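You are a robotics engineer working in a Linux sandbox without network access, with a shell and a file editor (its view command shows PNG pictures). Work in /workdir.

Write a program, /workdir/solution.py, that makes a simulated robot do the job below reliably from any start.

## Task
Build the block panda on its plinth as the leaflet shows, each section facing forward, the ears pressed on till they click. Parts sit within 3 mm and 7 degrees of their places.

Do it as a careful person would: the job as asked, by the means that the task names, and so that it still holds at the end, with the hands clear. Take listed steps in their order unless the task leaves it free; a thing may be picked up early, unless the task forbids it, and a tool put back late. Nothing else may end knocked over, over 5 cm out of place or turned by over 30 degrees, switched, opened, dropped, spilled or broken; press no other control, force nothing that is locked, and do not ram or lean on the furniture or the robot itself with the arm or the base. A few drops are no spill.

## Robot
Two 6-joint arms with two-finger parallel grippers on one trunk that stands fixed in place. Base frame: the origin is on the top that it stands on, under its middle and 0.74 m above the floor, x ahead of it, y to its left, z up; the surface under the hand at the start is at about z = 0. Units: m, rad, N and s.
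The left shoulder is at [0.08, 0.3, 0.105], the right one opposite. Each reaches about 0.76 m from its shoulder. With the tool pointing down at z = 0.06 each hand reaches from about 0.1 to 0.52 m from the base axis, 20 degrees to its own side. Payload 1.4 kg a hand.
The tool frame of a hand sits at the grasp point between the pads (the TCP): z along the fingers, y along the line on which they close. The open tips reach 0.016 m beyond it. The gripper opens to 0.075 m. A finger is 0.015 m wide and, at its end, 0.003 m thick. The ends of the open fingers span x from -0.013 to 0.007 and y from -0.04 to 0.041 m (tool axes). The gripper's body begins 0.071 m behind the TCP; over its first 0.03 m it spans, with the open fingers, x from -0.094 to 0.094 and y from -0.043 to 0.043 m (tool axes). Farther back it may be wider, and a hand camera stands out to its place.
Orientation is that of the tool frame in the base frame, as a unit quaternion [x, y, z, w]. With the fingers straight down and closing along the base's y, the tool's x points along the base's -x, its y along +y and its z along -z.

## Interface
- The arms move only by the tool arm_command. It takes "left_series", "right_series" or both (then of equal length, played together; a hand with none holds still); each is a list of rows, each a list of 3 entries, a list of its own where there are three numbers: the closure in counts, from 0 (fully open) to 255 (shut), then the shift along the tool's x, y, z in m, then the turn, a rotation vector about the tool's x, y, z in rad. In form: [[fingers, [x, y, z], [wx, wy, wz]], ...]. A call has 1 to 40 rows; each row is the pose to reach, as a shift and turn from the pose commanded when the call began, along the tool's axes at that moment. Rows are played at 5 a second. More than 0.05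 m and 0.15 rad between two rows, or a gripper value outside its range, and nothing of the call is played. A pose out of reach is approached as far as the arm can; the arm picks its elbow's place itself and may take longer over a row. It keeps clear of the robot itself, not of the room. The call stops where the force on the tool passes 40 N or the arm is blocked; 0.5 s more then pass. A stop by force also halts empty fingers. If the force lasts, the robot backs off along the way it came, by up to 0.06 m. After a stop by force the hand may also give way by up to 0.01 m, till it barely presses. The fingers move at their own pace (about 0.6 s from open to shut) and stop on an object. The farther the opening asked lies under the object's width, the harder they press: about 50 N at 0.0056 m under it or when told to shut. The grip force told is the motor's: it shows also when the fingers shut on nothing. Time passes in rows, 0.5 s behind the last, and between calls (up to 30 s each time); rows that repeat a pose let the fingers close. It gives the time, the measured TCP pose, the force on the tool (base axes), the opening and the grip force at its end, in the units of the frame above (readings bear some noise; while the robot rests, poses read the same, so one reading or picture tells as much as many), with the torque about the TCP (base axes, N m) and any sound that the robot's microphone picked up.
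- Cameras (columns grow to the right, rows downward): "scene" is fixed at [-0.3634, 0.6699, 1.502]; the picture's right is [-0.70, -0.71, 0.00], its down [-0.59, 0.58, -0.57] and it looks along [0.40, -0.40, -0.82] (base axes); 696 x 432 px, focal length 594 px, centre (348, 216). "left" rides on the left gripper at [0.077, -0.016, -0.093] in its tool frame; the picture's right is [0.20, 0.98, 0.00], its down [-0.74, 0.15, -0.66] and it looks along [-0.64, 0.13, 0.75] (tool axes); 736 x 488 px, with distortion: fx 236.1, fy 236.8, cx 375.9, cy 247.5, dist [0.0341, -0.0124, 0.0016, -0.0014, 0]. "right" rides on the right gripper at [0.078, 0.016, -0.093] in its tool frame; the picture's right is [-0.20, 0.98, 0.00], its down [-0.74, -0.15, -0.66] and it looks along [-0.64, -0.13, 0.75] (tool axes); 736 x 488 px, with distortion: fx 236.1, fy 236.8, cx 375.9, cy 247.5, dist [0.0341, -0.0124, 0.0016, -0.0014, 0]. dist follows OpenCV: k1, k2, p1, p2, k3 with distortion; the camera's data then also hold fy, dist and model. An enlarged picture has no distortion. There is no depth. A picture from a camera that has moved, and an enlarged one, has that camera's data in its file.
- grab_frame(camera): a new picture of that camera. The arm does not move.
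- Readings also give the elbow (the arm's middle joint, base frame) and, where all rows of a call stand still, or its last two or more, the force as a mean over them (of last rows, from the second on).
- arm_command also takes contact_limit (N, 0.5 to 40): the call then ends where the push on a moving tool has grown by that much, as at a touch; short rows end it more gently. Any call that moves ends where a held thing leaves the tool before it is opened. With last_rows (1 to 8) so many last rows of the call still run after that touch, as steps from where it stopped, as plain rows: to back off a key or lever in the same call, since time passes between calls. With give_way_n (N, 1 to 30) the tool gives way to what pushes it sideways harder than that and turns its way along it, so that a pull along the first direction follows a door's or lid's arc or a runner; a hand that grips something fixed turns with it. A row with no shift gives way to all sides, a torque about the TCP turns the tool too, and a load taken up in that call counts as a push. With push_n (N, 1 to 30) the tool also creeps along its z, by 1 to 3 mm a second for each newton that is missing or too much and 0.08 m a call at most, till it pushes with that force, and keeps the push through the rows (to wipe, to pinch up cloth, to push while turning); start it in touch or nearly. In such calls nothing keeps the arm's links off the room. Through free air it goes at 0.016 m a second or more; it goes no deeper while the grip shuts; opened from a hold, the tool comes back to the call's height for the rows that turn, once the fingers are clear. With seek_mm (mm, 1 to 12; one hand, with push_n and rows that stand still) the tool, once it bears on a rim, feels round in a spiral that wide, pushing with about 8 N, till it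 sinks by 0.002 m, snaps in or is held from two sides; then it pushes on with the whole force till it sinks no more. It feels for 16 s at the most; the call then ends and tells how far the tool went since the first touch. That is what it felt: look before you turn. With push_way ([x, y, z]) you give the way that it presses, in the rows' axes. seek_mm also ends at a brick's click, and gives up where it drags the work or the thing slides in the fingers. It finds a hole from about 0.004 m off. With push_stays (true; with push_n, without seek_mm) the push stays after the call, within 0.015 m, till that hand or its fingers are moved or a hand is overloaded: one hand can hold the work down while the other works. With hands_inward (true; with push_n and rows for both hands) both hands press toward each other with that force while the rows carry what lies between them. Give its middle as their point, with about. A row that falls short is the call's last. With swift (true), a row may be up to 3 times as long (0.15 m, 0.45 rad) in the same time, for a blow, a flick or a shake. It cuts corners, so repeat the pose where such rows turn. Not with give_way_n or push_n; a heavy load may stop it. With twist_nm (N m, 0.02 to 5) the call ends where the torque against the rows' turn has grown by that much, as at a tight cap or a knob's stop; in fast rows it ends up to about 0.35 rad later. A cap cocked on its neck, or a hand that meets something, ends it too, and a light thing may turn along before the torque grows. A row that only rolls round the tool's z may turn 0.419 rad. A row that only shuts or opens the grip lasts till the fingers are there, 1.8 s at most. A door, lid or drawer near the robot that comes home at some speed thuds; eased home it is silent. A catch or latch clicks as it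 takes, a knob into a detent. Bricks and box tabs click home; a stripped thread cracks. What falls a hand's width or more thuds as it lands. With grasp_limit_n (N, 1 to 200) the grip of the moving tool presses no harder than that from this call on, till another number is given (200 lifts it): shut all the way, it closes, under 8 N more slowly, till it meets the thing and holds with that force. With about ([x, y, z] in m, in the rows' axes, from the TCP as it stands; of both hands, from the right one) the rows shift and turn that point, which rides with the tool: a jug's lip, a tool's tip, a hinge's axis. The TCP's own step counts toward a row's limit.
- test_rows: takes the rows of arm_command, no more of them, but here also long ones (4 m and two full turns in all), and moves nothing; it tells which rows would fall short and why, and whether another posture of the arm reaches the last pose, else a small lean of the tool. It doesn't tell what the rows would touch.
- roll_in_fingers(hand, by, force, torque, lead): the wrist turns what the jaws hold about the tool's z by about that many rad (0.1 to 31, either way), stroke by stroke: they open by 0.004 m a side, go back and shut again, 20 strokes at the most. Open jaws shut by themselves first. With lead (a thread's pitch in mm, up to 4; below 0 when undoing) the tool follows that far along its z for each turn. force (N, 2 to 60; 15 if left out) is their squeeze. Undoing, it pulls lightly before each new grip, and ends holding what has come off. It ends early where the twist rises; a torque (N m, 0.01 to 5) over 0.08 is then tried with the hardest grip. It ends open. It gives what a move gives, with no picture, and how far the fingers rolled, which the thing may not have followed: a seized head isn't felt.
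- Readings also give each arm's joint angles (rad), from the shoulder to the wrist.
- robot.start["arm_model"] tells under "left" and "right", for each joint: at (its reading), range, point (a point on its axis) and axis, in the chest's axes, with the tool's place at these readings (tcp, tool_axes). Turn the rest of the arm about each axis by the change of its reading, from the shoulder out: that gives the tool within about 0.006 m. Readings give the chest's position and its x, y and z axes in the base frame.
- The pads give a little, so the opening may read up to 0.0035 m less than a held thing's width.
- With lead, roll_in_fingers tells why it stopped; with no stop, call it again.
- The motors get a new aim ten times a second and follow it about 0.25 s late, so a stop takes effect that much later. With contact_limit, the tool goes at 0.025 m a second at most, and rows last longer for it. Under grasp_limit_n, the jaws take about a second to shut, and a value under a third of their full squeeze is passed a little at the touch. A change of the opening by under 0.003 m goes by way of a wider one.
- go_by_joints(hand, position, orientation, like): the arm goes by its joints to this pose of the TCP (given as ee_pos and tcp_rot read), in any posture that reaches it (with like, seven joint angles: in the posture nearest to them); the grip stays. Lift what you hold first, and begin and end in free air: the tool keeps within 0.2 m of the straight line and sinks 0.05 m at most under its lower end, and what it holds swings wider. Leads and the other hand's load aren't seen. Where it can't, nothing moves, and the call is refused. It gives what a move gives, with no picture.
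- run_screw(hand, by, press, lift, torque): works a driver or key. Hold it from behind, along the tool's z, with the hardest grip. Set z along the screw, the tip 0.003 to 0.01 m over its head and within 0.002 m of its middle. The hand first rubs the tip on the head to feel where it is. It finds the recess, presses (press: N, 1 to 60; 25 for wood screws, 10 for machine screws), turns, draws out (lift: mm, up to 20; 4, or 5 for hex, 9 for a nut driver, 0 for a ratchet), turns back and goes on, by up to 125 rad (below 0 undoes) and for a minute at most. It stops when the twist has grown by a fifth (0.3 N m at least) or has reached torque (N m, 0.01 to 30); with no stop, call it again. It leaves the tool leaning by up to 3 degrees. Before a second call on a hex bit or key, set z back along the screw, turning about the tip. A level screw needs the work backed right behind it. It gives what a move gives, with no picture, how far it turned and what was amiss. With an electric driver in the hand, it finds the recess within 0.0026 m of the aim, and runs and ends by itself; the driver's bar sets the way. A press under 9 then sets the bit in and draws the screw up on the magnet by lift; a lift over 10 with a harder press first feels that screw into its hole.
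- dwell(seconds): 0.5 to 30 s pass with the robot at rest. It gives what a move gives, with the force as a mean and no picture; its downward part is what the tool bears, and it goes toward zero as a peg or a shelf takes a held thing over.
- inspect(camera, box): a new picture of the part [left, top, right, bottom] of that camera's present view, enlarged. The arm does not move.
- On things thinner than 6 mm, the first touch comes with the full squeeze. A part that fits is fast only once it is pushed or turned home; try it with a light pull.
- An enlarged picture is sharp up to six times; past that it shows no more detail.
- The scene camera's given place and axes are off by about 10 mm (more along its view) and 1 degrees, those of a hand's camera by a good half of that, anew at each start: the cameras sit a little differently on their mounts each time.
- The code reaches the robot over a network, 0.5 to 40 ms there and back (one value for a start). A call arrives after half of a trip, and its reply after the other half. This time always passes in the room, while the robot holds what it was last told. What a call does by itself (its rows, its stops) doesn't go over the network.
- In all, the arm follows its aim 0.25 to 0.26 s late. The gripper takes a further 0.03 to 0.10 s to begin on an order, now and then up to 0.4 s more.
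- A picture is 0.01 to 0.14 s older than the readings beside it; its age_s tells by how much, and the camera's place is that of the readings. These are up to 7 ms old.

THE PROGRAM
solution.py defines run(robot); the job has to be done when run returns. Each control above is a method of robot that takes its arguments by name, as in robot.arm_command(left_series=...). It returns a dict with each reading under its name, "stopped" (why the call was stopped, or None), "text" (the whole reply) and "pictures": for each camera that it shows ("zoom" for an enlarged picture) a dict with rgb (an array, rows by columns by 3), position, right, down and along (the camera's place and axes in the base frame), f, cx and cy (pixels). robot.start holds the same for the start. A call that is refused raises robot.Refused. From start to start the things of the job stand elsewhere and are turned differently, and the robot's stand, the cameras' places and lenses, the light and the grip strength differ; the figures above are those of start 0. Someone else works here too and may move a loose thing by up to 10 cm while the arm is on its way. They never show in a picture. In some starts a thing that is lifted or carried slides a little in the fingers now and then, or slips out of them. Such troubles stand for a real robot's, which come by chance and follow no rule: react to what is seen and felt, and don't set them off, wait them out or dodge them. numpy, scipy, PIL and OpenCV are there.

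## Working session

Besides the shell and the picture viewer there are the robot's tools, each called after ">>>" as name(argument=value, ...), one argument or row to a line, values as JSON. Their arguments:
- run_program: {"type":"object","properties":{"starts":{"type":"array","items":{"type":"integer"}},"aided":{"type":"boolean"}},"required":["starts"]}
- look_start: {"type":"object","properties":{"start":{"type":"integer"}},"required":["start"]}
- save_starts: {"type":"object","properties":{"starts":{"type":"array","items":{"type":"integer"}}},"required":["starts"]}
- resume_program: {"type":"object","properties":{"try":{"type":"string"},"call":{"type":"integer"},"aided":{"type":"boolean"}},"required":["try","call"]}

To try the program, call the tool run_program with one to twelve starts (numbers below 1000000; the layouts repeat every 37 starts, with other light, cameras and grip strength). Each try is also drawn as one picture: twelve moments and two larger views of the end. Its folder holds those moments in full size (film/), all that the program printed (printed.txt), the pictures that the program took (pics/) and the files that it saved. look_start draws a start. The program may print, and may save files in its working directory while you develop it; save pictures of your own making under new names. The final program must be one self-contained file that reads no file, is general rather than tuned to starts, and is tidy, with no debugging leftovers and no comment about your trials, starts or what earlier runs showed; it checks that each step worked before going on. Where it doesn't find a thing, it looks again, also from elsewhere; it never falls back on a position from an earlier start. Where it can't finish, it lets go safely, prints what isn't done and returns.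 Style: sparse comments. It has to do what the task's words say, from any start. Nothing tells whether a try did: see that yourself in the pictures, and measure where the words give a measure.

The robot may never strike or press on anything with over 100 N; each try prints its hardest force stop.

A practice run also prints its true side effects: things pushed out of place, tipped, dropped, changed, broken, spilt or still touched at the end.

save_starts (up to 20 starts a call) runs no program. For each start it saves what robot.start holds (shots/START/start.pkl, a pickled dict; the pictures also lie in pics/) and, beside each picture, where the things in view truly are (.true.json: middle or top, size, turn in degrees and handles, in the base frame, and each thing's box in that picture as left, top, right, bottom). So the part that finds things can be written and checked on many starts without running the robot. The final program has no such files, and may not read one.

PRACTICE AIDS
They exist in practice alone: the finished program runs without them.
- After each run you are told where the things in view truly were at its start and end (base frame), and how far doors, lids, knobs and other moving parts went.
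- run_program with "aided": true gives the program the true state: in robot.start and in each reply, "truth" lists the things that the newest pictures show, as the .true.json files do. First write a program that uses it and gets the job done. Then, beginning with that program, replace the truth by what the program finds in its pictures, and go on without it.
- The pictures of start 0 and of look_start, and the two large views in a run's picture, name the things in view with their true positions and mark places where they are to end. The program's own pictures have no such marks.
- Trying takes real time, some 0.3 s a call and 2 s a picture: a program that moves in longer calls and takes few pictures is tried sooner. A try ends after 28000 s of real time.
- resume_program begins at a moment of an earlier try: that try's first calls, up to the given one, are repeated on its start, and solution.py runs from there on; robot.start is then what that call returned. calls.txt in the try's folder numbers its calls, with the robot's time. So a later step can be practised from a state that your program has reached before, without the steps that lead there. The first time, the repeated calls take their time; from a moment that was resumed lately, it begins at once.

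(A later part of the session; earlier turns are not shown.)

```bash
cd /workdir; cat src/h_sight.py
```

```text
# ---------------------------------------------------------------- finding things

KIT = collections.Counter(s.kind for s in STEPS)
KINDS_OF = {WHITE: ('hip', 'belly', 'snout', 'eyes', 'head'), BLACK: ('arm', 'leg', 'foot', 'shoulder', 'ear'),
            RED: ('scarf',), BROWN: ('plinth',)}
TIPPED = [turn(0, np.pi / 2), turn(0, -np.pi / 2), turn(1, np.pi / 2), turn(1, -np.pi / 2), turn(0, np.pi)]
LEANING = [turn(axis, angle * DEG) for axis in (0, 1) for angle in (-18, 18)]
PIXEL = .35 * MM
SURE = 900
CELLS = GRID[2::4, 2::4].reshape(-1, 3)
Guess = collections.namedtuple('Guess', 'score kind rigid match')


def around(point, radius):
    return point + radius * AROUND


def slid(view, gain, shape, pose, reach):
    """The score and pose of the part where it fits best, moved level by so much at most."""
    middle = apply(pose, shape.middle)
    pixels = reach * view.K[0, 0] / norm(middle - view.pose[:3, 3])
    score, uv = slide(view, gain, [(shape, pose)], int(pixels) + 1)
    return score, frame(view.on_level(view.project(middle) + uv, middle[2]) - middle) @ pose


def alike(a, b):
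    """Whether two guesses mean the same."""
    D = inv(a.rigid.pose) @ b.rigid.pose
    ways = [D, D @ HALF_TURN] if a.kind in SYMMETRIC else [D]
    return a.kind == b.kind and any(norm(rotvec(W)) < 25 * DEG for W in ways)


def guesses(view, point, reach, kinds, ways, level, others, belief):
    """What lies at that point and how, the likeliest first."""
    small = view.scaled(.25)
    gain, trials = gains(small, others), []
    for kind, way in itertools.product(kinds, ways):
        shape = SHAPES[kind]
        rest = shift(z=level) @ lying(shape, way)
        spot = view.on_level(view.project(point), apply(rest, shape.middle)[2]) * [1, 1, 0]
        yaws = np.arange(0, 180 if kind in SYMMETRIC else 360, 12) * DEG
        ring = [slid(small, gain, shape, frame(spot) @ turn(2, yaw) @ rest, reach) for yaw in yaws]
        trials += [(score, kind, pose) for k, (score, pose) in enumerate(ring)
                   if score > 0 and score >= max(ring[(k + n) % len(ring)][0] for n in (-2, -1, 1, 2))]
    trials.sort(key=lambda t: -t[0])
    out = []
    for score, kind, pose in trials[:10]:
        if score > .8 * trials[0][0]:
            rigid = Rigid(pose, [(SHAPES[kind], HERE)], belief)
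            align(view, [rigid], others, COARSE + MIDDLE)
            m = match(view.scaled(.5), rigid.placed(), others)
            out.append(Guess(m.gain - m.misfit, kind, rigid, m))
    return sorted(out, key=lambda g: -g.score)


def outline_fit(frames, poses, inside, outside, evidence):
    """The pose at which the evidence is high at the points inside and low at those outside."""
    points, signs = np.r_[inside, outside], np.r_[np.ones(len(inside)) / len(inside), -np.ones(len(outside)) / len(outside)]
    score = 0
    for view in frames:
        field = cv2.copyMakeBorder(evidence(classify(view.rgb)) * view.valid, 1, 1, 1, 1, cv2.BORDER_CONSTANT)
        u, v = np.moveaxis(np.clip(view.project(apply(poses, points)) + 1.5, 0, np.add(view.size, 1)).astype(int), -1, 0)
        score = score + field[v, u] @ signs
    return poses[np.argmax(score)]


def viewpoints(arm, targets, rng):
    """Postures in which the camera looks down on one of the targets, with the hand well above the table."""
    n = 6000
    targets = rng.choice(targets, n)
    rays = rng.uniform([-.7, -.62, 1], [.7, -.45, 1], (n, 3))
    spots = apply(arm.mount, rays * (rng.uniform(.2, .36, n) / norm(rays))[:, None])
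    M = np.tile(HERE, (n, 1, 1))
    angles = rng.uniform([-np.pi, -.75, -.5], [np.pi, .45, .5], (n, 3))
    M[:, :3, :3] = Rotation.from_euler('ZYX', angles).as_matrix() @ DOWN[:3, :3]
    M[:, :3, 3] = targets - (M[:, :3, :3] @ spots[..., None])[..., 0]
    Q = joints_for(arm.hand, M)
    return Q[(arm.slack(Q) > 10 * DEG) & (M[:, 2, 3] > HEADROOM + 5 * MM) & (M[:, 0, 3] > -.03)][:300]


class Sight:
    """Looks around with the hand cameras and keeps the room up to date."""

    def __init__(self, room, arms, planner):
        self.room, self.arms, self.planner = room, arms, planner
        self.sightings, self.frames, self.puzzles, self.learning = [], [], [], True
        self.wanted, self.breadth = np.ones(len(CELLS)), .56

    def in_zone(self, points):
        """Whether the points lie over the part of the table that is searched."""
        x, y = np.moveaxis(points[..., :2] - ([.345, .05] if self.room.mat is None else self.room.mat[:2, 3]), -1, 0)
        return (points[..., 0] > -.075) & (x < MAT_TO_WALL - .025) & (abs(y) < self.breadth)

    def travel(self, arm, goal, load=None, without=()):
        """Takes the arm there; unless it is going to its rest, the other arm does so first."""
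        if goal is not PARKED and abs(arm.other.q - PARKED).max() > .2:
            self.travel(arm.other, PARKED)
        points = self.planner.route(arm, goal, max(arm.gap, arm.opening()), load, without)
        if points is None:
            raise Trouble(f'the {arm.hand} arm finds no free way')
        if arm.play(arm.eased(points)):
            raise Trouble(f'the {arm.hand} arm was stopped on its way')

    def quality(self, arm, Q, points):
        """How well each of the points shows from each of these postures; and the directions to the camera."""
        cameras = np.array([arm.tool(q) @ arm.mount for q in Q], np.float32)
        back = cameras[:, None, :3, 3] - np.float32(points)
        X = -back @ cameras[:, :3, :3]
        distance = norm(X)
        x, y = (X[..., k] / np.maximum(X[..., 2], 1e-3) for k in (0, 1))
        inside = (abs(x) < 1.1) & (y > -.92) & (y < -.26)
        back /= distance[..., None]
        return inside * np.clip((.45 - distance) / .15, 0, 1) * np.clip((back[..., 2] - .5) / .15, 0, 1), back

    def visit(self, targets, worth, arms=None, points=()):
        """Goes to the viewpoint of most worth that is free and has these points in open view; tells which arm went."""
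        options = []
        for arm in arms or self.arms:
            Q = viewpoints(arm, targets, self.planner.rng)
            if len(Q):
                way = norm(Q - arm.q)
                value = worth(arm, Q) * (way > .5) / (1 + .05 * way + .25 * (abs(arm.other.q - PARKED).max() > .2))
                options += [(v, arm, q) for v, q in zip(value, Q) if v > 0]
        S = self.room.obstacles()

        def free(arm, q):
            eye = (arm.tool(q) @ arm.mount)[:3, 3]
            lines = [balls(p + np.outer(np.linspace(.2, 1, 20), eye - p), 0) for p in points]
            return (self.in_zone(arm.tool(q)[:3, 3]) and arm.clear(q, WIDEST, np.r_[S, arm.other.outline(PARKED)]) > .025
                    and all(clearance(B, S) > .004 for B in lines))

        ranked = (option[1:] for option in sorted(options, key=lambda o: -o[0]) if free(*option[1:]))
        for arm, q in itertools.islice(ranked, 3):
            with contextlib.suppress(Trouble):
                arm.open_to(WIDEST)
                self.travel(arm, q)
                return arm
        return None

    def look_at(self, points, facing=None, arms=None, open_view=True):
        """Brings a camera to where it sees all these points, if need be from before or behind along that axis."""
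        def worth(arm, Q):
            quality, back = self.quality(arm, Q, points)
            square = 1 if facing is None else np.minimum(abs(back[:, 0] @ facing), .65) ** 2
            return quality.min(1) * square * self.planner.rng.uniform(.8, 1, len(Q))
        return self.visit(points[:1], worth, arms, points[:open_view])

    def picture(self, arm, points=None):
        """A picture with all but the open table masked."""
        view = arm.hide_hand(arm.shoot(points))
        S = STAND[1:] + arm.other.outline() + arm.outline()[:2]
        if self.room.leaflet is not None:
            S += leaflet_solids(self.room.leaflet)
        view.valid *= ~view.cover(widened(S, 2 * MM)) & self.in_zone(view.on_level(view.pixels(), 0))
        return view

    def neighbours(self, view, without=()):
        """The known bodies that may show in the view."""
        def shows(t):
            distance = norm(t.middle() - view.pose[:3, 3])
            reach = 1.5 * (t.shape.radius + PEG_HEIGHT) * view.K[0, 0] / distance
            return (abs(view.project(t.middle()) - np.divide(view.size, 2)) < np.divide(view.size, 2) + reach).all()
        return [t.body() for t in self.room.things if t not in without and shows(t)]

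    def level_of(self, thing):
        """How high an upright thing's base should be, and the doubt about that in mm."""
        if self.room.mat is None or thing is self.room.plinth:
            return MAT_SIZE[2] - thing.shape.lo[2], 3 if self.room.mat is None else .7
        levels = [self.room.level(p) for p in apply(thing.pose, corners(thing.shape.lo - .008, thing.shape.hi + .008))]
        return np.mean(levels) - thing.shape.lo[2], .7 if np.ptp(levels) == 0 else 6

    def learn(self, arm, thing, rigid, camera):
        thing.pose = rigid.pose
        if self.learning:
            self.sightings.append(sighting(arm, thing, rigid, camera))

    def settle(self, view=None, arm=None):
        if self.learning:
            self.sightings = [s for s in self.sightings if s.thing in self.room.things]
            calibrate(self.arms, self.sightings, self.level_of)
        if view:
            view.pose = arm.camera()

    def blobs(self, view):
        """Patches of the parts' colours that nothing known explains: point, radius, colour, and whether they show whole."""
        p = classify(smooth(view.rgb, .7))
        ground = view.on_level(view.pixels(), .015)
        size = norm(ground - view.pose[:3, 3]) / view.K[0, 0]
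        d = Drawing(view, self.neighbours(view), False)
        drawn = ~np.isin(d.colour[d.group], (OTHER,) if self.learning else (OTHER, BROWN))[d.face]
        free = (view.valid > .9) & (cv2.distanceTransform(np.uint8(~drawn), cv2.DIST_L2, 3) * size > 4 * MM) & (size < 2.2 * MM)
        inside = cv2.distanceTransform(np.uint8(np.pad(view.valid > .9, 1)), cv2.DIST_L2, 3)[1:-1, 1:-1] * size
        out = []
        for colour in KINDS_OF:
            evidence = p[..., colour] + p[..., GREY] / 2 * (colour <= BLACK)
            depth = cv2.distanceTransform(np.uint8((smooth(evidence, 1.5) > .5) & free), cv2.DIST_L2, 3) * size
            count, label = cv2.connectedComponents(np.uint8(depth > 3.5 * MM))
            for k in (label == n for n in range(1, count)):
                if depth[k].max() > 7 * MM:
                    points = ground[k]
                    centre = points[np.argmin(norm(points - points.mean(0)) - depth[k])]
                    out.append((centre, norm(points - centre).max() + 4 * MM, colour, (inside[k] > 8 * MM).mean() > .9, k.sum()))
        return [b[:4] for b in sorted(out, key=lambda b: -b[4])]

    def identify(self, arm, point, radius, kinds, without=(), belief=spread([15, 15, 5], [2, 2, 15])):
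        """Enlarges the spot and tells what lies there, with its lead over the next best guess."""
        radius = min(radius, max(SHAPES[k].radius for k in kinds)) + .03
        view = self.picture(arm, around(point, radius)).facing(point, radius, PIXEL * max(1, radius / .1))
        others, level = self.neighbours(view, without), self.room.level(point)
        found = guesses(view, point, radius / 2, kinds, [HERE], level, others, belief)
        for ways, enough in [(TIPPED, 1 if 'foot' in kinds else .36), (LEANING, .27)] * ('plinth' not in kinds):
            if not found or found[0].match.edges < enough:
                found += guesses(view, point, radius / 2, kinds, ways, level, others, spread([15, 15, 6], [10, 10, 15]))
                found.sort(key=lambda g: -g.score)
        if not found or found[0].match.colour < .8:
            return None, 0
        align(view, [found[0].rigid], others, FINE)
        return found[0], min([found[0].score - g.score for g in found if not alike(g, found[0])], default=np.inf)

    def find_plinth(self, arm, view):
        """Finds the plinth with little trust in the arm's own geometry."""
        patch = next((b for b in self.blobs(view) if b[2] == BROWN and b[1] > .07), None)
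        best, lead = self.identify(arm, patch[0], 1, ['plinth'], belief=spread(30, [6, 6, 15])) if patch else (None, 0)
        if not best or best.match.seen < .5 or lead < 500 or best.rigid.pose[2, 2] < .9:
            return False
        self.learn(arm, self.room.plinth, best.rigid, arm.camera())
        calibrate(self.arms, self.sightings, self.level_of)
        return True

    def get_bearings(self):
        """Finds the cameras' mounts, the plinth, the arms' zero offsets, the mat and the leaflet."""
        room = self.room
        room.plinth = Thing('plinth', shift(.35, .05, .025))
        room.plinth.step = 0
        for arm in self.arms:
            arm.gains = colour_cast(arm.shoot().rgb)
            tips, found = [], 0
            for n in range(12):
                spot = room.plinth.middle() + self.planner.rng.uniform(-.03, .03, 3) * [1, 6, 0] * (n > 3 and not found)
                if found >= 3 or not self.look_at(np.r_[[spot], spot + AROUND * [.06, .06, 0]], arms=[arm]):
                    continue
                if len(tips) < 3:
                    tips.append(arm.shoot(apply(arm.tool(), corners((-.03, -.055, -.03), (.02, .055, .03)))))
                    if len(tips) == 3:
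                        arm.find_mount(tips)
                found += self.find_plinth(arm, self.overview(arm))
            if not found:
                raise Trouble('the plinth is not to be seen')
        room.things.append(room.plinth)
        self.find_furniture()

    def overview(self, arm):
        view = self.picture(arm)
        if self.learning:
            self.frames.append((arm, arm.reading, view))
        return view

    def find_furniture(self):
        """Fits the mat and the leaflet to the pictures taken so far."""
        for arm, reading, view in self.frames:
            view.pose = arm.camera(reading)
        views = [view.scaled(.5) for *_, view in self.frames]
        edge = skin([*-MAT_SIZE[:2] / 2, 0], [*MAT_SIZE[:2] / 2, .02], .02)
        out = np.sign(edge) * np.isclose(abs(edge), MAT_SIZE / 2) * [1, 1, 0]
        edge, out = edge[out.any(1)] * [1, 1, 0] + [0, 0, MAT_SIZE[2]], out[out.any(1)]
        mat = self.room.plinth.middle() * [1, 1, 0]
        for reach, band in ((.12, .03), (.02, .008)):
            poses = np.array([frame(mat + [x, y, 0]) for x in spaced(-reach, reach, reach / 8) for y in spaced(-reach, reach, reach / 8)])
            self.room.mat = outline_fit(views, poses, np.concatenate([edge - out * band * k for k in (.2, .6, 1)]),
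                                        np.concatenate([edge + out * band * k for k in (.2, .6, 1)]),
                                        lambda p: p[..., MAT] - p[..., WOOD] - p[..., BROWN])
            mat = self.room.mat[:3, 3]
        w = LEAFLET_WIDTH / 2
        face = [[0, s * y, z] for s in (1, -1) for y in spaced(w - .055, w + .055, .01) for z in (.02, .05, .08)]
        face = apply(turn(1, LEAFLET_LEAN), face + [[0, y, z] for y in spaced(.01 - w, w - .01, .02) for z in (.008, .02)])
        floor = [[x, y, 0] for y in spaced(-w, w, .02) for x in (-.008, -.02)]
        poses = np.array([frame(mat + [x, y, 0]) for x in spaced(.165, .24, .005) for y in spaced(-.15, .15, .005)])
        self.room.leaflet = outline_fit(views, poses, face[abs(face[:, 1]) < w], np.r_[face[abs(face[:, 1]) > w], floor],
                                        lambda p: .5 - p[..., MAT] - p[..., WOOD])

    def note_floor(self, arm, view):
        """Marks where the ground shows bare, and what need not be looked at again."""
        p = classify(smooth(view.rgb, .7))
        drawn = Drawing(view, self.neighbours(view), False).face > 0
        bare = (p[..., MAT] + p[..., WOOD] > .5) * view.valid
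        points = GRID.reshape(-1, 3) + [0, 0, MAT_SIZE[2] / 2]
        near = norm(points - view.pose[:3, 3]) < .4
        u, v = np.clip(view.project(points) + 1.5, 0, np.add(view.size, 1)).astype(int).T
        self.room.floor += (np.pad(bare, 1)[v, u] * near).reshape(self.room.floor.shape)
        seen = np.pad(bare + drawn * .3, 1)[v, u].reshape(self.room.floor.shape)[2::4, 2::4].ravel() * near.reshape(self.room.floor.shape)[2::4, 2::4].ravel()
        self.wanted *= (1 - .9 * seen.clip(0, 1)) * (1 - .4 * self.quality(arm, [arm.q], CELLS)[0][0])

    def recheck(self, arm, view):
        """Fits the loose things that should show in a whole picture, and forgets those that are gone."""
        for thing in list(self.room.things if self.learning else self.room.loose()):
            u, v = view.project(thing.middle()).astype(int)
            distance = norm(thing.middle() - view.pose[:3, 3])
            if not (0 <= u < view.size[0] and 0 <= v < view.size[1] and view.valid[v, u] and distance < .36):
                continue
            steep = view.pose[2, 3] - thing.middle()[2] > .45 * distance
            near = view.facing(thing.middle(), thing.shape.radius + .02, max(2 * PIXEL, thing.shape.radius / 100))
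            others = self.neighbours(near, [thing])
            if match(near.scaled(.5), [thing.body()], others).seen < .85:
                continue
            rigid = Rigid(thing.pose, [(thing.shape, HERE)], spread([5, 5, 3], [2, 2, 4]))
            align(near, [rigid], others, [(.5, 2, False, True, 1), (.5, 1.5, True, False, 2), (1, 1.5, True, False, 2), (1, 1, True, False, 2)])
            m = match(near.scaled(.5), rigid.placed(), others)
            if m.colour > .8 and m.edges > .2 and steep:
                if self.learning or apart(rigid.pose, thing.pose) > 6 * MM:
                    self.learn(arm, thing, rigid, view.pose)
            elif m.colour < (.8 if steep else .4) and m.edges < .2 and thing.step is None:
                self.forget(thing)

    def forget(self, thing):
        self.room.things.remove(thing)
        self.suspect(thing.middle())

    def suspect(self, point):
        """Has the search begin around there."""
        self.wanted += 10 * np.exp(-(norm(CELLS - point * [1, 1, 0]) / .12) ** 2)
        self.puzzles = [p for p in self.puzzles if norm((p - point)[:2]) > .15]

    def missing(self):
        return KIT - collections.Counter(t.kind for t in self.room.things + self.room.held)

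    def admit(self, arm, guess, lead):
        """Enters a part into the room, in the stead of any that was thought to lie there."""
        thing = Thing(guess.kind, guess.rigid.pose)
        thing.lead = lead
        self.room.things = [t for t in self.room.things if t.step is not None or not thing.overlaps(t)] + [thing]
        self.learn(arm, thing, guess.rigid, arm.camera())
        return thing

    def scan(self, arm):
        """Takes in what the camera shows from where it is."""
        view = self.overview(arm)
        self.recheck(arm, view)
        self.settle(view, arm)
        self.note_floor(arm, view)
        tried = []
        for _ in range(12):
            patch = next((b for b in self.blobs(view) if b[2] != BROWN and all(norm(b[0] - p) > .02 for p in tried)), None)
            if patch is None:
                break
            point, radius, colour, whole = patch
            tried.append(point)
            failures = sum(norm(p - point) < .04 for p in self.puzzles)
            kinds = [k for k in KINDS_OF[colour] if KIT[k] > sum(t.kind == k for t in self.room.built().values())]
            if not kinds or failures > 2 and not set(kinds) & set(self.missing()):
                continue
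            best, lead = self.identify(arm, point, radius, kinds) if whole else (None, 0)
            if best and best.match.seen > .8 and best.match.edges > .25:
                self.admit(arm, best, lead)
                self.settle(view, arm)
            else:
                hopeless = whole and (not best or best.match.edges < .1)
                self.wanted += (norm(CELLS - point * [1, 1, 0]) < .03) * (.5 if hopeless else 3) / (1 + failures) ** 3
                self.puzzles.append(point)

    def second_look(self, thing):
        """Looks at a doubtful part from its front or back."""
        thing.looks += 1
        arm = self.look_at(np.r_[[thing.middle()], around(thing.middle(), thing.shape.radius * .7)], thing.pose[:3, 1])
        if arm:
            colour = next(c for c in KINDS_OF if thing.kind in KINDS_OF[c])
            best, lead = self.identify(arm, thing.middle(), thing.shape.radius, KINDS_OF[colour], [thing])
            if not best or best.match.edges < .12:
                self.forget(thing)
            elif best.match.seen > .8 and best.match.edges > .25:
                same = alike(best, Guess(0, thing.kind, thing, None))
                if same or lead > thing.lead / 2:
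                    self.room.things.remove(thing)
                    self.admit(arm, best, lead + thing.lead * same).looks = thing.looks
            self.scan(arm)

    def search(self, enough, views=40):
        """Looks around till that holds and no part is in doubt; tells whether it holds."""
        for n in range(views):
            count = collections.Counter(t.kind for t in self.room.things)
            doubtful = [t for t in self.room.loose() if t.looks < 3 and (t.lead < SURE or count[t.kind] > KIT[t.kind])]
            if doubtful and (enough() or sum(count.values()) >= len(STEPS)):
                self.second_look(min(doubtful, key=lambda t: (t.looks, t.lead)))
            elif enough():
                return True
            else:
                if n % 20 == 19:
                    self.breadth = min(self.breadth + .1, .76)
                    self.wanted += self.likelihood()
                self.explore(self.wanted)
        return enough()

    def find_fallen(self, kind, point):
        """Looks whether a part that fell from there lies on what is built, and has the search begin below."""
        self.suspect(point)
        tops = [apply(t.pose, UP * (t.shape.hi[2] + .012)) for n, t in self.room.built().items() if n]
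        for top in sorted(tops, key=lambda top: norm(top - point)):
            if kind in self.missing() and norm((top - point)[:2]) < .08 and self.room.level(top + UP) < top[2]:
                arm = self.look_at(np.r_[[top], around(top, .03)])
                best, lead = self.identify(arm, top, 1, [kind]) if arm else (None, 0)
                if best and best.match.seen > .8 and best.match.edges > .25:
                    self.admit(arm, best, lead)

    def likelihood(self):
        """How likely a part is in each cell of the table."""
        away = abs(CELLS - self.room.mat[:3, 3] + [.045, 0, 0])
        behind = (abs(apply(inv(self.room.leaflet), CELLS)[:, :2] - [.2, 0]) < [.2, LEAFLET_WIDTH / 2]).all(1)
        return np.exp(-(away[:, 0] / .36) ** 4 - (away[:, 1] / self.breadth) ** 6) * ~behind + 1e-4

    def explore(self, wanted, arms=None):
        """Takes the view that shows the most of what is wanted."""
        wanted = wanted * self.in_zone(CELLS)
        targets = self.planner.rng.choice(CELLS, 500, p=wanted / wanted.sum())
        arm = self.visit(targets, lambda arm, Q: self.quality(arm, Q, targets)[0].mean(1), arms)
        if arm:
            self.scan(arm)

    def survey(self):
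        self.get_bearings()
        self.wanted = self.likelihood()
        for arm in np.repeat(self.arms[::-1], 3):
            self.explore(self.wanted * (1.1 + SIDE[arm.hand] * np.tanh(CELLS[:, 1] / .1)), [arm])
        self.search(lambda: not self.missing())
        self.find_furniture()
        self.settle()
        self.learning, self.frames = False, []

    def fit_stack(self, view, n, belief, others, starts):
        """Fits the plinth with all that is built on it, given a belief about the place of step n."""
        built, pivot, back = self.room.built().values(), self.room.place(n), inv(STEPS[n].place)
        stack = Rigid(pivot, [(t.shape, back @ STEPS[t.step].place) for t in built], belief)
        m = refit(view, stack, others + self.neighbours(view, built), starts, .18)
        way = offset(pivot, stack.pose)
        if m.edges < .11 or way @ belief @ way > 64:
            raise Lost('the plinth is not where it was')
        self.room.move_stack(stack.pose @ back)
        return m

    def find_stack(self):
        """Looks at the plinth from some way off, and searches for it if it has been moved."""
        plinth = self.room.plinth
        for n in range(6):
            spot = plinth.middle() + self.planner.rng.uniform(-.08, .08, 3) * [1, 1, 0] * (n > 1)
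            arm = self.look_at(np.r_[[spot], spot + AROUND * [.06, .06, 0]], open_view=False)
            if not arm:
                continue
            view = self.picture(arm)
            small, old = view.scaled(.5), plinth.pose
            gain = gains(small)
            moved_to = max((slid(small, gain, plinth.shape, old @ turn(2, a), .12) for a in np.arange(-40, 41, 4) * DEG),
                           key=lambda s: s[0])[1]
            for pose in (old, moved_to):
                self.room.move_stack(pose)
                try:
                    if self.fit_stack(view, 0, spread([8, 8, 3], [1, 1, 4]), [], level_starts(8 * MM)).edges > .18:
                        return self.scan(arm)
                except Lost:
                    pass
            self.room.move_stack(old)
        raise Trouble('the plinth is not to be seen')
```

```bash
cd /workdir; cat src/i_job.py
```

```text
# ---------------------------------------------------------------- building

TOUCH = 12
MOST_MOVES = 18
FAULTS = (Trouble, ValueError, cv2.error)
OVER_PEGS = PEG_HEIGHT + 4.5 * MM
# Where to aim on each try at the pegs: toward the camera, and across that.
AIMS = np.array([[0, 0], [0, 0], [1.6, 0], [-1.6, 0], [0, 1.4], [0, -1.4]]) * MM
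# How a part may have moved in the fingers: down and aside in mm, and its swing in degrees.
SLIPS = [(4, 0, 0), (8, 0, 0), (13, 0, 0), (-5, 0, 0), (3, 5, 0), (3, -5, 0), (3, 0, 14), (3, 0, -14)]


def in_axes(M, belief):
    """A belief given in the axes of M, in the base's axes."""
    R = np.kron(np.eye(2), M[:3, :3])
    return R @ belief @ R.T


def misplaced(n, pose, goal):
    """How far the underside of step n's part is from its place: to the side, and above it at the pegs."""
    shape, base, D = SHAPES[STEPS[n].kind], STEPS[STEPS[n].base], inv(goal) @ pose
    feet = corners(shape.lo, shape.hi)[::2] * [.7, .7, 1]
    pegs = apply(inv(STEPS[n].place) @ base.place, SHAPES[base.kind].pegs)
    pegs = pegs[(abs(pegs - shape.middle) < (shape.hi - shape.lo) / 2)[:, :2].all(1)]
    return norm((apply(D, feet) - feet)[:, :2]).max(), apply(D, pegs)[:, 2].max()


class Load:
    """A part between the fingers; grip is its pose in the tool's frame, origin the tool's pose when it was taken."""

    def __init__(self, arm, thing, origin, play):
        self.arm, self.thing, self.origin, self.play = arm, thing, origin, play
        self.grip, self.width = inv(origin) @ thing.pose, arm.gap

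    def pose(self):
        return self.arm.tool() @ self.grip

    def tool_for(self, pose):
        return pose @ inv(self.grip)

    def balls(self):
        return moved(self.grip, part_balls(self.thing.shape))

    def squared(self):
        """The grip with the part's faces flat against the pads."""
        across = HERE[:3, 1]
        grip = about(PAD, swing(nearest_axis(self.grip, across), across)) @ self.grip
        return shift(y=-np.mean(spans(self.thing.shape, inv(grip)[None], PAD[None]))) @ grip

    def gone(self):
        return self.arm.gap < min(self.width - 10 * MM, 12 * MM)

    def rigid(self, slide=1., swing=1.5, skew=.15):
        """The part where it is thought to be, with so much doubt along the pads and across them."""
        belief = spread([slide, skew, slide], [skew, swing, skew])
        return Rigid(self.pose(), [(self.thing.shape, HERE)], in_axes(self.arm.tool(), belief))

    def fit(self, view, others, slide=1., swing=1.5, skew=.15):
        """Finds the part in the fingers, in which it may have slid or swung; tells how well it fits."""
        tool, part, loose = self.arm.tool(), self.rigid(slide, swing, skew), self.rigid(8, 12, max(skew, .3))
        m = refit(view, part, others, [], 0)
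        if m.edges < .3 or apart(part.pose, loose.pose) > 2 * MM:
            pad, across = apply(tool, PAD), tool[:3, 1]
            level = unit(np.cross(across, UP))
            slips = [frame(np.cross(across, level) * down * MM + level * aside * MM) @ about(pad, across * angle * DEG)
                     for down, aside, angle in SLIPS]
            starts = [offset(loose.pose, pose) for pose in (part.pose, *slips @ loose.pose)]
            other = refit(view, loose, others, starts, 1)
            if other.edges > m.edges + .01:
                part, m = loose, other
        self.grip = inv(tool) @ part.pose
        return m


class Job:
    def __init__(self, robot):
        self.room = Room()
        self.arms = [Arm(robot, hand) for hand in HANDS]
        self.arms[0].other, self.arms[1].other = self.arms[::-1]
        self.planner = Planner(self.room, self.arms)
        self.sight = Sight(self.room, self.arms, self.planner)
        self.load = None

    def close_view(self, arm, body, held=()):
        """An enlarged picture of that body."""
        points = apply(body[1], body[0].corners)
        middle = (points.min(0) + points.max(0)) / 2
        view = arm.hide_hand(arm.shoot((points[:, None] + .012 * AROUND).reshape(-1, 3)), held)
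        return view.facing(middle, 1.1 * norm(points - middle).max() + .012, PIXEL)

    def check_hold(self):
        if self.load and self.load.gone():
            raise Trouble(f'the {self.load.thing.kind} has slipped out of the fingers')

    def hover(self, arm, tool, tolerance, tries=3, pivot=None):
        """Goes to a near pose in free air, and makes up for what the soft joints fall short."""
        for _ in range(tries):
            stopped = arm.line(tool, pivot, contact_limit=20)
            self.check_hold()
            left = offset(arm.tool(), tool)
            if stopped and norm(left[:3]) > 6 * MM:
                raise Trouble(f'the {arm.hand} hand was stopped')
            if stopped or norm(left[:2]) < tolerance:
                break

    def lower(self, arm, tool, tolerance, step=6 * MM, pivot=None):
        """Goes down to a pose, and gives the nudge that is left. Friction can feel like a touch, so only a second
        one ends it. What the hand falls short builds up as strain, which is eased off if the way is blocked."""
        stops = strain = 0
        for _ in range(3):
            stopped = arm.line(tool, pivot, step, contact_limit=TOUCH + 7 * stops)
            self.check_hold()
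            left = offset(tool, arm.tool())
            stops, strain = stops + bool(stopped), 0 if stopped else strain + left[2]
            if strain > 7 * MM and left[2] > 4 * MM:
                arm.line(shift(z=strain - 3 * MM) @ arm.tool())
                break
            if stops > 1 or arm.clicked or abs(left[2]) < tolerance and norm(left[:2]) < 1.4 * tolerance:
                break
        return left[:3]

    def rise(self, arm, height):
        goal = shift(z=height) @ arm.tool()
        for limit in ({}, {'contact_limit': 20}, {'contact_limit': 20}):
            stopped = arm.line(goal, **limit)
            self.check_hold()
            if stopped or goal[2, 3] - arm.tool()[2, 3] < 3 * MM + height / 8:
                break

    def see_load(self, *doubt):
        """Looks how the part lies in the fingers."""
        body = self.load.thing.shape, self.load.pose()
        view = self.close_view(self.load.arm, body, [body])
        return self.load.fit(view, self.sight.neighbours(view), *doubt)

    def locate(self, arm, thing):
        """Finds a loose part as this hand sees it from close by."""
        view = self.close_view(arm, thing.body())
        others = self.sight.neighbours(view, [thing])
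        rigid = Rigid(thing.pose, [(thing.shape, HERE)], spread([6, 6, 4], [2, 2, 6]))
        m = refit(view, rigid, others, level_starts(6 * MM))
        if m.edges < .18 or m.colour < .6:
            self.sight.forget(thing)
            raise Moved(f'the {thing.kind} is not where it was')
        thing.pose = rigid.pose

    def approach(self, plan):
        """Brings the open hand over the part, and makes sure that all lies as it did."""
        thing, arm = plan.thing, plan.arm
        tool = thing.pose @ plan.hold['pose']
        arm.open_to(plan.hold['width'] + 2 * plan.care.play)
        self.sight.travel(arm, arm.solve(shift(z=rise_above(thing.shape, thing.pose, tool)) @ tool)[0])
        before = {t: t.pose for t in self.room.things}
        self.sight.scan(arm)
        if thing in self.room.things:
            self.locate(arm, thing)
        if set(before) != set(self.room.things) or any(apart(t.pose, pose) > 12 * MM for t, pose in before.items()):
            raise Moved('a part has been moved')

    def take(self, plan):
        self.approach(plan)
        thing, arm, width = plan.thing, plan.arm, plan.hold['width']
        arm.clicked = False
        tool = thing.pose @ plan.hold['pose']
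        self.hover(arm, shift(z=rise_above(thing.shape, thing.pose, tool) - 9 * MM) @ tool, .4 * plan.care.play)
        if norm(self.lower(arm, tool, 1.5 * MM)) > 4.5 * MM:
            raise Trouble(f'the fingers do not get round the {thing.kind}')
        origin = arm.tool()
        arm.set_fingers(0)
        if not width - 9 * MM - 14 * MM * plan.care.askew < arm.gap < width + 6 * MM:
            arm.set_fingers(width + 2 * plan.care.play)
            raise Trouble(f'the {thing.kind} is not between the fingers')
        self.load = load = Load(arm, thing, origin, plan.care.play)
        self.room.things.remove(thing)
        self.room.held.append(thing)
        self.rise(arm, 30 * MM)
        load.grip = load.squared()
        if self.see_load(3, 4, 5 if plan.care.askew else .6).edges < .15:
            self.put_back()
            raise Trouble(f'the {thing.kind} does not lie in the fingers as it should')

    def carry(self, pose):
        """Takes the part to that pose in free air."""
        load = self.load
        q = load.arm.solve(load.tool_for(pose))[0]
        if q is None:
            raise Trouble(f'the {load.arm.hand} arm does not reach with the {load.thing.kind}')
        self.sight.travel(load.arm, q, load.balls())
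        self.check_hold()

    def can_set(self, pose):
        """Whether the part, as it now lies in the fingers, can be set down at that pose."""
        arm = self.load.arm
        q, lean = arm.solve(self.load.tool_for(pose))
        return q is not None and lean < 9 * DEG and arm.clear(q, arm.gap + 3 * MM, arm.surroundings(self.room)) > -1.5 * MM

    def check_reach(self, pose):
        if not self.can_set(pose):
            raise Trouble(f'the {self.load.thing.kind} has slid too far in the fingers')

    def see_stack(self, arm, thing, n, first=False):
        """Fits the part and the stack in one picture; gives the part's pose and its place as this hand sees them."""
        room, load = self.room, self.load
        part = load.rigid() if load else Rigid(thing.pose, [(thing.shape, HERE)], spread(2, 2))
        view = arm.hide_hand(arm.enlarge(arm.size * [.5, 0], .74), part.placed())
        belief = spread(3, 1) if first else spread(1.2, .3)
        self.sight.fit_stack(view, n, belief, part.placed(), level_starts(*[4 * MM, 9 * MM][:1 + first]))
        built, loose = room.built(), self.sight.neighbours(view, room.built().values())
        others = [t.body() for t in built.values()] + loose
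        m = load.fit(view, others) if load else refit(view, part, others, level_starts(4 * MM))
        part = load.rigid() if load else part
        if m.seen > .5 and m.edges < .08:
            raise Trouble(f'the {thing.kind} is not where it should be')
        base = built.pop(STEPS[n].base)
        own = Rigid(base.pose, [(base.shape, HERE)], spread([.4, .4, .2], [.1, .1, .4]))
        align(view, [own, part], [t.body() for t in built.values()] + loose, FINE)
        if load:
            load.grip = inv(arm.tool()) @ part.pose
        return part.pose, own.pose @ inv(STEPS[base.step].place) @ STEPS[n].place

    def line_up(self, n, goal, aim):
        """Brings the part over its pegs; gives the place that it is over."""
        arm, thing = self.load.arm, self.load.thing
        toward = unit((arm.camera()[:3, 3] - goal[:3, 3]) * [1, 1, 0])
        aside = frame(aim[0] * toward + aim[1] * np.cross(UP, toward))
        for _ in range(4):
            self.check_reach(goal)
            over = aside @ goal @ shift(z=OVER_PEGS)
            self.hover(arm, self.load.tool_for(over), 1 * MM, 2, over[:3, 3])
            pose, goal = self.see_stack(arm, thing, n)
            if misplaced(n, pose, aside @ goal)[0] < 1.4 * MM:
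                break
        return aside @ goal

    def press_home(self, arm):
        """Presses down, harder step by step, till a click is heard; then eases off."""
        depth = 0
        while not arm.clicked and depth < 15 * MM:
            arm.line(shift(z=-4 * MM) @ arm.tool())
            depth += 4 * MM
        if depth:
            arm.line(shift(z=.8 * depth) @ arm.tool())

    def seat(self, n):
        """Lowers the part onto its pegs; an ear must click."""
        load = self.load
        arm, thing, clicks = load.arm, load.thing, load.thing.kind == 'ear'
        goal = self.see_stack(arm, thing, n, True)[1]
        for aim in AIMS:
            goal, arm.clicked = self.line_up(n, goal, aim), False
            self.lower(arm, load.tool_for(goal @ shift(z=-3 * MM)), 7 * MM, 3 * MM, goal[:3, 3])
            if clicks and arm.clicked:
                return
            pose, goal = self.see_stack(arm, thing, n)
            aside, height = misplaced(n, pose, goal)
            if aside < 4 * MM and height < (6 if clicks else 5) * MM:
                if clicks:
                    self.press_home(arm)
                if arm.clicked or not clicks:
                    return
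            self.rise(arm, max(OVER_PEGS - height, 6 * MM))
        raise Trouble(f'the {thing.kind} does not go onto its pegs')

    def put_on(self, goal, n):
        load, room = self.load, self.room
        arm, thing = load.arm, load.thing
        if abs(heading(inv(room.place(n)) @ goal)) > 1.5:
            load.grip = load.grip @ HALF_TURN
        self.carry(room.place(n) @ frame(STEPS[n].aside + [0, 0, HOVER]))
        try:
            self.seat(n)
        except Trouble:
            if not (thing.kind == 'ear' and arm.clicked):
                raise
        if thing.kind == 'ear':
            thing.step = n
        self.let_go(room.place(n))
        if thing.step is None:
            self.check_seat(arm, thing, n)

    def check_seat(self, arm, thing, n):
        """Enters the part as built if it sits in its place with the fingers off."""
        self.room.things.remove(thing)
        try:
            thing.pose, goal = self.see_stack(arm, thing, n)
        finally:
            self.room.things.append(thing)
        if max(misplaced(n, thing.pose, goal)) > 4.5 * MM or norm(offset(thing.pose, goal)[3:]) > 6 * DEG:
            raise Trouble(f'the {thing.kind} does not sit in its place')
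        thing.step, thing.pose = n, self.room.place(n)

    def let_go(self, pose):
        load, self.load = self.load, None
        arm, thing, S = load.arm, load.thing, self.room.obstacles()
        gaps = arm.gap + spaced(2 * load.play + 1.5 * MM, 5 * MM, 2 * MM)
        thing.pose = pose
        self.room.held.remove(thing)
        self.room.things.append(thing)
        arm.set_fingers(next((gap for gap in gaps if arm.clear(arm.q, gap, S) > 0), gaps[-1]))
        self.rise(arm, rise_above(thing.shape, pose, arm.tool()))

    def put_down(self, goal=None):
        """Stands the part on the table: at the goal if that can be done, else wherever it can."""
        load = self.load
        arm, thing = load.arm, load.thing
        if goal is None or not self.can_set(goal):
            thing.pose, takes = load.pose(), {arm: holds_of([inv(load.squared())], load.width + 2 * MM)}
            plans = (self.planner.set_aside(thing, care, takes, None, way)
                     for way in (HERE, face_down(load.origin @ load.grip)) for care in CARES[::3])
            goal = next((plan.goal for plan in plans if plan), None)
        if goal is None:
            return self.put_back()
        self.carry(shift(z=HOVER) @ goal)
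        self.see_load()
        self.check_reach(goal)
        self.hover(arm, load.tool_for(shift(z=12 * MM) @ goal), 2 * MM)
        if self.lower(arm, load.tool_for(shift(z=-4 * MM) @ goal), 7 * MM, 3 * MM)[2] > 13 * MM:
            self.room.floor[norm(GRID - goal[:3, 3]) < .06] = 0
            self.sight.suspect(goal[:3, 3])
            raise Trouble(f'something is in the way of the {thing.kind}')
        self.let_go(settled(thing.shape, load.pose()))
        self.locate(arm, thing)

    def put_back(self):
        """Returns the part to where it was taken from, and looks for it anew."""
        load = self.load
        if apart(load.arm.tool(), load.origin) > .05:
            self.carry(shift(z=HOVER) @ load.origin @ load.grip)
        self.lower(load.arm, load.origin, 3 * MM, 3 * MM)
        self.let_go(load.pose())
        self.sight.forget(load.thing)

    def advance(self, n):
        """Makes one move toward that step of the leaflet."""
        kind = STEPS[n].kind
        if not self.room.loose(kind) and not self.sight.search(lambda: self.room.loose(kind)):
            raise Trouble(f'the {kind} is not to be found')
        goal = self.room.place(n)
        plan = self.planner.next_move(self.room.loose(kind), [goal] + [goal @ HALF_TURN] * (kind in SYMMETRIC))
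        if plan is None:
            self.sight.second_look(min(self.room.loose(kind), key=lambda t: t.looks))
            raise Trouble(f'there is no way to take the {kind}')
        at = plan.thing.pose
        try:
            self.take(plan)
            at = plan.goal
            if plan.final and self.can_set(plan.goal):
                self.put_on(plan.goal, n)
            else:
                self.put_down(None if plan.final else plan.goal)
        except Trouble:
            self.planner.failures.append((plan.arm, at @ plan.hold['pose']))
            raise

    def recover(self, trouble):
        """Gets the hand free and empty, and finds out how things lie now."""
        load = self.load
        if load:
            load.arm.play([load.arm.q] * 4)
        if load and load.gone():
            self.load = None
            self.room.held.remove(load.thing)
        for arm in self.arms:
            if arm.clear(arm.q, arm.gap, self.room.obstacles(), self.load and self.load.balls()) < 10 * MM:
                self.rise(arm, 30 * MM)
        if self.load:
            self.put_down()
        elif load:
            self.sight.find_fallen(load.thing.kind, load.pose()[:3, 3])
        if not isinstance(trouble, Moved):
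            self.sight.find_stack()
        self.sight.search(lambda: not self.sight.missing(), 10)

    def build(self):
        self.sight.survey()
        trouble, moves = None, collections.Counter()
        while (n := len(self.room.built())) < len(STEPS):
            moves[n] += 1
            if moves[n] > MOST_MOVES:
                raise trouble or Trouble(f'the {STEPS[n].kind} could not be put on')
            try:
                if trouble:
                    self.recover(trouble)
                trouble = None
                self.advance(n)
            except FAULTS as new:
                trouble = new
                print(f'Step {n}: {trouble}.')

    def withdraw(self):
        """Leaves both hands empty and out of the way."""
        for attempt in (self.put_down, self.put_back):
            with contextlib.suppress(*FAULTS):
                if self.load:
                    attempt()
        with contextlib.suppress(*FAULTS):
            if self.load:
                self.lower(self.load.arm, shift(z=-.14) @ self.load.arm.tool(), 5 * MM)
                self.let_go(self.load.pose())
        for arm in self.arms:
            with contextlib.suppress(*FAULTS):
                if abs(arm.q - PARKED).max() > .2:
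                    self.sight.travel(arm, PARKED)


def run(robot):
    job = Job(robot)
    try:
        job.build()
        print('The panda is built.')
    except FAULTS as trouble:
        left = [step.kind for n, step in enumerate(STEPS) if n and n not in job.room.built()]
        print(f'Not done, because {trouble}. Not put on: {", ".join(left)}.')
    job.withdraw()
```

```bash
cd /workdir; cat dev/env.py dev/x3.py dev/t.sh dev/v3.py dev/sub.py; cat dev/f1.py; wc -l dev/fake.py
```

```text
import glob,sys,pickle,os,time,json
os.environ["OPENBLAS_NUM_THREADS"]="1"
for _f in sorted(glob.glob('/workdir/src/*.py')): exec(compile(open(_f).read(),_f,'exec'),globals())
np.set_printoptions(precision=4,suppress=True,linewidth=170)
NAMES={'weighted plinth':'plinth','hip section':'hip','belly section':'belly','panda arm':'arm','panda leg':'leg','panda foot':'foot','shoulder section':'shoulder','panda scarf':'scarf','snout section':'snout','eye section':'eyes','head top':'head','panda ear':'ear'}
def true_pose(t):
    k=NAMES[t['name']];s=SHAPES[k];M=frame(t['centre'])@turn(2,t['yaw']*DEG)
    hz=(s.lo[2]+s.hi[2]+(PEG_HEIGHT if len(s.pegs) else 0))/2
    return k,M@shift(-s.middle[0],-s.middle[1],-hz)
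def pic_view(c):
    K=np.array([[c['f'],0,c['cx']],[0,c.get('fy',c['f']),c['cy']],[0,0,1]]);rgb=c['rgb']
    if 'dist' in c: rgb=cv2.undistort(rgb,K,np.array(c['dist']))
    return View(rgb,K,frame(c['position'],Rotation.from_matrix(np.c_[c['right'],c['down'],c['along']]).as_matrix()))
def overlay(view,bodies,fine=True,gam=.7,col=(255,0,255),mode='body'):
    d=Drawing(view,bodies,fine);g=d.group[d.face]
    if mode=='body': g=(d.body[d.face]+1)*64+d.colour[g]*2+(d.kind[g]==0)*(g>0)
    g=g.astype(np.uint16);e=cv2.dilate(g,np.ones((2,2)))!=cv2.erode(g,np.ones((2,2)))
    o=((view.rgb/255.)**gam*255).astype(np.uint8);o[e]=o[e]*.35+np.array(col)*.65;return o
def sheet(ims,n=4,path='/workdir/m.png',size=None):
    if size: ims=[cv2.resize(i,size,interpolation=cv2.INTER_AREA) for i in ims]
    ims=ims+[ims[0]*0]*(-len(ims)%n)
    cv2.imwrite(path,np.vstack([np.hstack(ims[i:i+n]) for i in range(0,len(ims),n)])[...,::-1])
def label(im,s,y=18):
    im=np.ascontiguousarray(im);cv2.putText(im,s,(4,y),0,.55,(0,0,0),3);cv2.putText(im,s,(4,y),0,.55,(255,255,0),1);return im
def fmt(d): return np.r_[d[:3]/MM,d[3:]/DEG].round(2)
_run=run
exec(open('/workdir/dev/x2.py').read().split("def ru"+"n(")[0])
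class Dump(list):
    def append(s,x):
        with open('log.pks','ab') as f: pickle.dump(x,f)
        list.append(s,(x[0],))
LOG=Dump()
def pack(v): return (cv2.imencode('.jpg',np.clip(v.rgb,0,255).astype(np.uint8),[1,98,cv2.IMWRITE_JPEG_SAMPLING_FACTOR,cv2.IMWRITE_JPEG_SAMPLING_FACTOR_444])[1],v.K,v.pose.copy(),cv2.imencode('.png',np.uint8(v.valid>.5))[1])
class Counted:
    def __init__(s,r): s.r=r;s.n=0;s.start=r.start;s.Refused=r.Refused
    def __getattr__(s,k):
        def f(**a): s.n+=1;return getattr(s.r,k)(**a)
        return f
def on_play(r,dt,arm,path,**o):
    R=arm.reply;say('  play',arm.hand[0],len(path),{k:np.round(v,1).tolist() for k,v in o.items()} or '','err',fmt(offset(arm.tool(path[-1]),arm.tool())).round(1),'F',np.round(R[arm.hand+'_ft_force']),'gap %.1f'%(arm.gap/MM),'STOP '+r[:70] if r else '',{k:v for k,v in R.items() if k not in KEYS and 'so far' not in k and 'allow' not in k and 'mean f' not in k and 'stopped' not in k} or '')
wrap(Arm,'play',on_play)
wrap(Job,'see_stack',lambda r,dt,job,arm,thing,n,first=False: say(' see %.1fs'%dt,thing.kind,fmt(offset(HERE,inv(r[1])@r[0])).round(1),'own',fmt(offset(job.room.place(n),r[1]))[[0,1,2,5]].round(1)))
_refit=refit
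def refit(view,rigid,others,starts,*a):
    p=rigid.pose;t=time.time();r=_refit(view,rigid,others,starts,*a)
    LOG.append(('refit',pack(view),[(kind_of(s),M) for s,M in rigid.placed()+others],len(rigid.bodies),p,rigid.pose,rigid.belief));say('  refit %d %.1fs'%(len(LOG)-1,time.time()-t),kind_of(rigid.bodies[0][0]),np.round(r[:3],2),fmt(offset(p,rigid.pose)).round(1))
    return r
wrap(Planner,'next_move',lambda p,dt,*a: say('PLAN %.1fs'%dt,p and (p.thing.kind,p.arm.hand,p.final,CARES.index(p.care),round(p.hold['width']/MM),'tilt',round(tilt_of(p.thing.pose@p.hold['pose'])/DEG),round(tilt_of(p.goal@p.hold['pose'])/DEG))))
wrap(Job,'take',lambda r,dt,job,p: say(' grip',fmt(offset(inv(p.hold['pose']),job.load.grip))))
wrap(Sight,'admit',lambda r,dt,s,arm,g,lead: say('ADMIT',g.kind,r.middle().round(3),round(min(lead,1e6)),'' if r.upright() else 'TIPPED'))
NT=[]
Trouble.__init__=lambda s,m: (Exception.__init__(s,m),say('TROUBLE',m),NT.append(m))[0]
def save(job):
    r=job.room;st=dict(call=ROBOT.n,things=[(t.kind,t.pose,t.step,t.lead,t.looks) for t in r.things],room=(r.mat,r.leaflet,r.floor),arms=[(a.offsets,a.mount,a.gains,a.counts,a.K,a.size) for a in job.arms],wanted=job.sight.wanted)
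    pickle.dump(st,open('state%d.pkl'%ROBOT.n,'wb'));say('STATE call',ROBOT.n,'built',len(r.built()),'t',round(job.arms[0].reply['time']),round(job.arms[1].reply['time']))
def restore(S):
    st=pickle.load(open(RESUME,'rb'));r=S.room
    for k,p,s,l,n in st['things']:
        t=Thing(k,p);t.step,t.lead,t.looks=s,l,n;r.things.append(t)
        if k=='plinth': r.plinth=t
    r.mat,r.leaflet,r.floor=st['room'];S.wanted=st['wanted'];S.learning=False;ROBOT.n=st['call']
    for a,x in zip(S.arms,st['arms']): a.offsets,a.mount,a.gains,a.counts,a.K,a.size=x;a.take_in(a.reply)
_adv=Job.advance
def advance(job,n):
    save(job)
    if n>LAST or len(NT)>30: raise KeyError('last')
    return _adv(job,n)
Job.advance=advance
if RESUME: Sight.survey=restore
else: wrap(Sight,'survey',lambda r,dt,S: (compare(S.room),print('survey views',sum(l[0]=='frame' for l in LOG),'real %.0f'%dt)))
def run(robot):
    global KEYS,ROBOT
    open('detail.txt','w');open('log.pks','w');t0=time.time();KEYS=set(robot.start)|{'stopped'};ROBOT=Counted(robot)
    if RESUME:
        d=pickle.load(open('/workdir/shots/0/start.pkl','rb'));ROBOT.start=dict(robot.start,pictures=d['pictures'])
    try: _run(ROBOT)
    except Exception: traceback.print_exc(limit=-4,file=sys.stdout)
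    print('real %.0f'%(time.time()-t0),'calls',ROBOT.n)
    T='truth' in robot.start and robot.grab_frame(camera='scene').get('truth')
    if T: pickle.dump(T,open('end.pkl','wb'));print(judge(T))
def judge(T):
    T=[true_pose(t) for t in T if t['name'] in NAMES];P=next(M for k,M in T if k=='plinth');got={0:P};out=[]
    for n,s in enumerate(STEPS[1:],1):
        C=[M@W for k,M in T if k==s.kind for W in [HERE]+[HALF_TURN]*(k in SYMMETRIC)]
        if not C or s.base not in got: out.append(s.kind+' ?');continue
        M=got[n]=min(C,key=lambda M:apart(P@s.place,M));a=offset(P@s.place,M);b=offset(got[s.base]@inv(STEPS[s.base].place)@s.place,M)
        out.append('%s %.1f/%.0f (%.1f/%.0f)'%(s.kind[:3],norm(a[:3])/MM,abs(a[5])/DEG,norm(b[:3])/MM,abs(b[5])/DEG))
    return ' '.join(out)
wrap(Arm,'may_reach',lambda r,dt,arm,q: dt>.05 and say('  reach',arm.hand[0],r))
_rec=Job.recover
def recover(job,t):
    if not isinstance(t,Trouble): NT.append(t);traceback.print_exception(t,limit=-3,file=sys.stdout)
    if len(NT)>30: raise KeyError('last')
    return _rec(job,t)
Job.recover=recover
#!/bin/bash
# t.sh RUN_startS from to
sed -n "$2,$3p" /workdir/runs/$1/detail.txt | sed "s/{'contact_limit': /c/; s/stopped in row//; s/  */ /g; s/: the force on the tool changed.*//; s/right hand out of reach, approached as far as the arm can/OOR/; s/left hand out of reach, approached as far as the arm can/OOR/" | cut -c1-${4:-170}
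exec(open('/workdir/dev/env.py').read())
def unpack(p): return View(cv2.imdecode(p[0],1).astype(np.float32),p[1],p[2],cv2.imdecode(p[3],0).astype(np.float32))
def load(run):
    L=[];f=open((run if run[0]=='/' else glob.glob(f'/workdir/runs/{run}*')[0])+'/log.pks','rb')
    while True:
        try: L.append(pickle.load(f))
        except EOFError: return L
if sys.argv[0].endswith('v3.py'):
  L=load(sys.argv[1]);ims=[];sz=int(sys.argv[2])
  for n in [int(a) for a in sys.argv[3:]]:
    l=L[abs(n)];v=unpack(l[1]);v.rgb*=(.6+.4*v.valid[...,None]);k=sz/v.size[0];v=v.scaled(k) 
    B=[(SHAPES[k],M) for k,M in l[2]] if l[0]=='refit' else [(SHAPES[g[1]],g[2]) for g in l[5][:1]] if l[0]=='guess' else [(SHAPES[k],M) for k,M in l[4]]
    o=overlay(v,B if n>=0 and B else [(SHAPES['ear'],shift(z=-9))],False)
    ims.append(label(cv2.resize(o,(sz,sz*o.shape[0]//o.shape[1])),f'{n}'))
  h=max(len(i) for i in ims);sheet([np.pad(i,((0,h-len(i)),(0,0),(0,0))) for i in ims],min(len(ims),max(1,1500//sz)))
def sub(f,a,b):
    f='/workdir/'+f;s=open(f).read();assert s.count(a)==1,(f,a,s.count(a));open(f,'w').write(s.replace(a,b))
def between(f,a,b,new):
    f='/workdir/'+f;s=open(f).read();i=s.index(a);j=s.index(b,i+1) if b else len(s);open(f,'w').write(s[:i]+new+s[j:])
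exec(open('/workdir/solution.py').read());exec(open('/workdir/dev/fake.py').read())
st=int(sys.argv[1]);os.makedirs(f'/tmp/f_start{st}',exist_ok=True);os.chdir(f'/tmp/f_start{st}');R=Fake(st,int(sys.argv[2]) if sys.argv[2:] else 0);t0=time.time();run(R)
print([(R.off[h]/DEG).round(1) for h in HANDS],R.t,R.calls,time.time()-t0)
63 dev/fake.py
```

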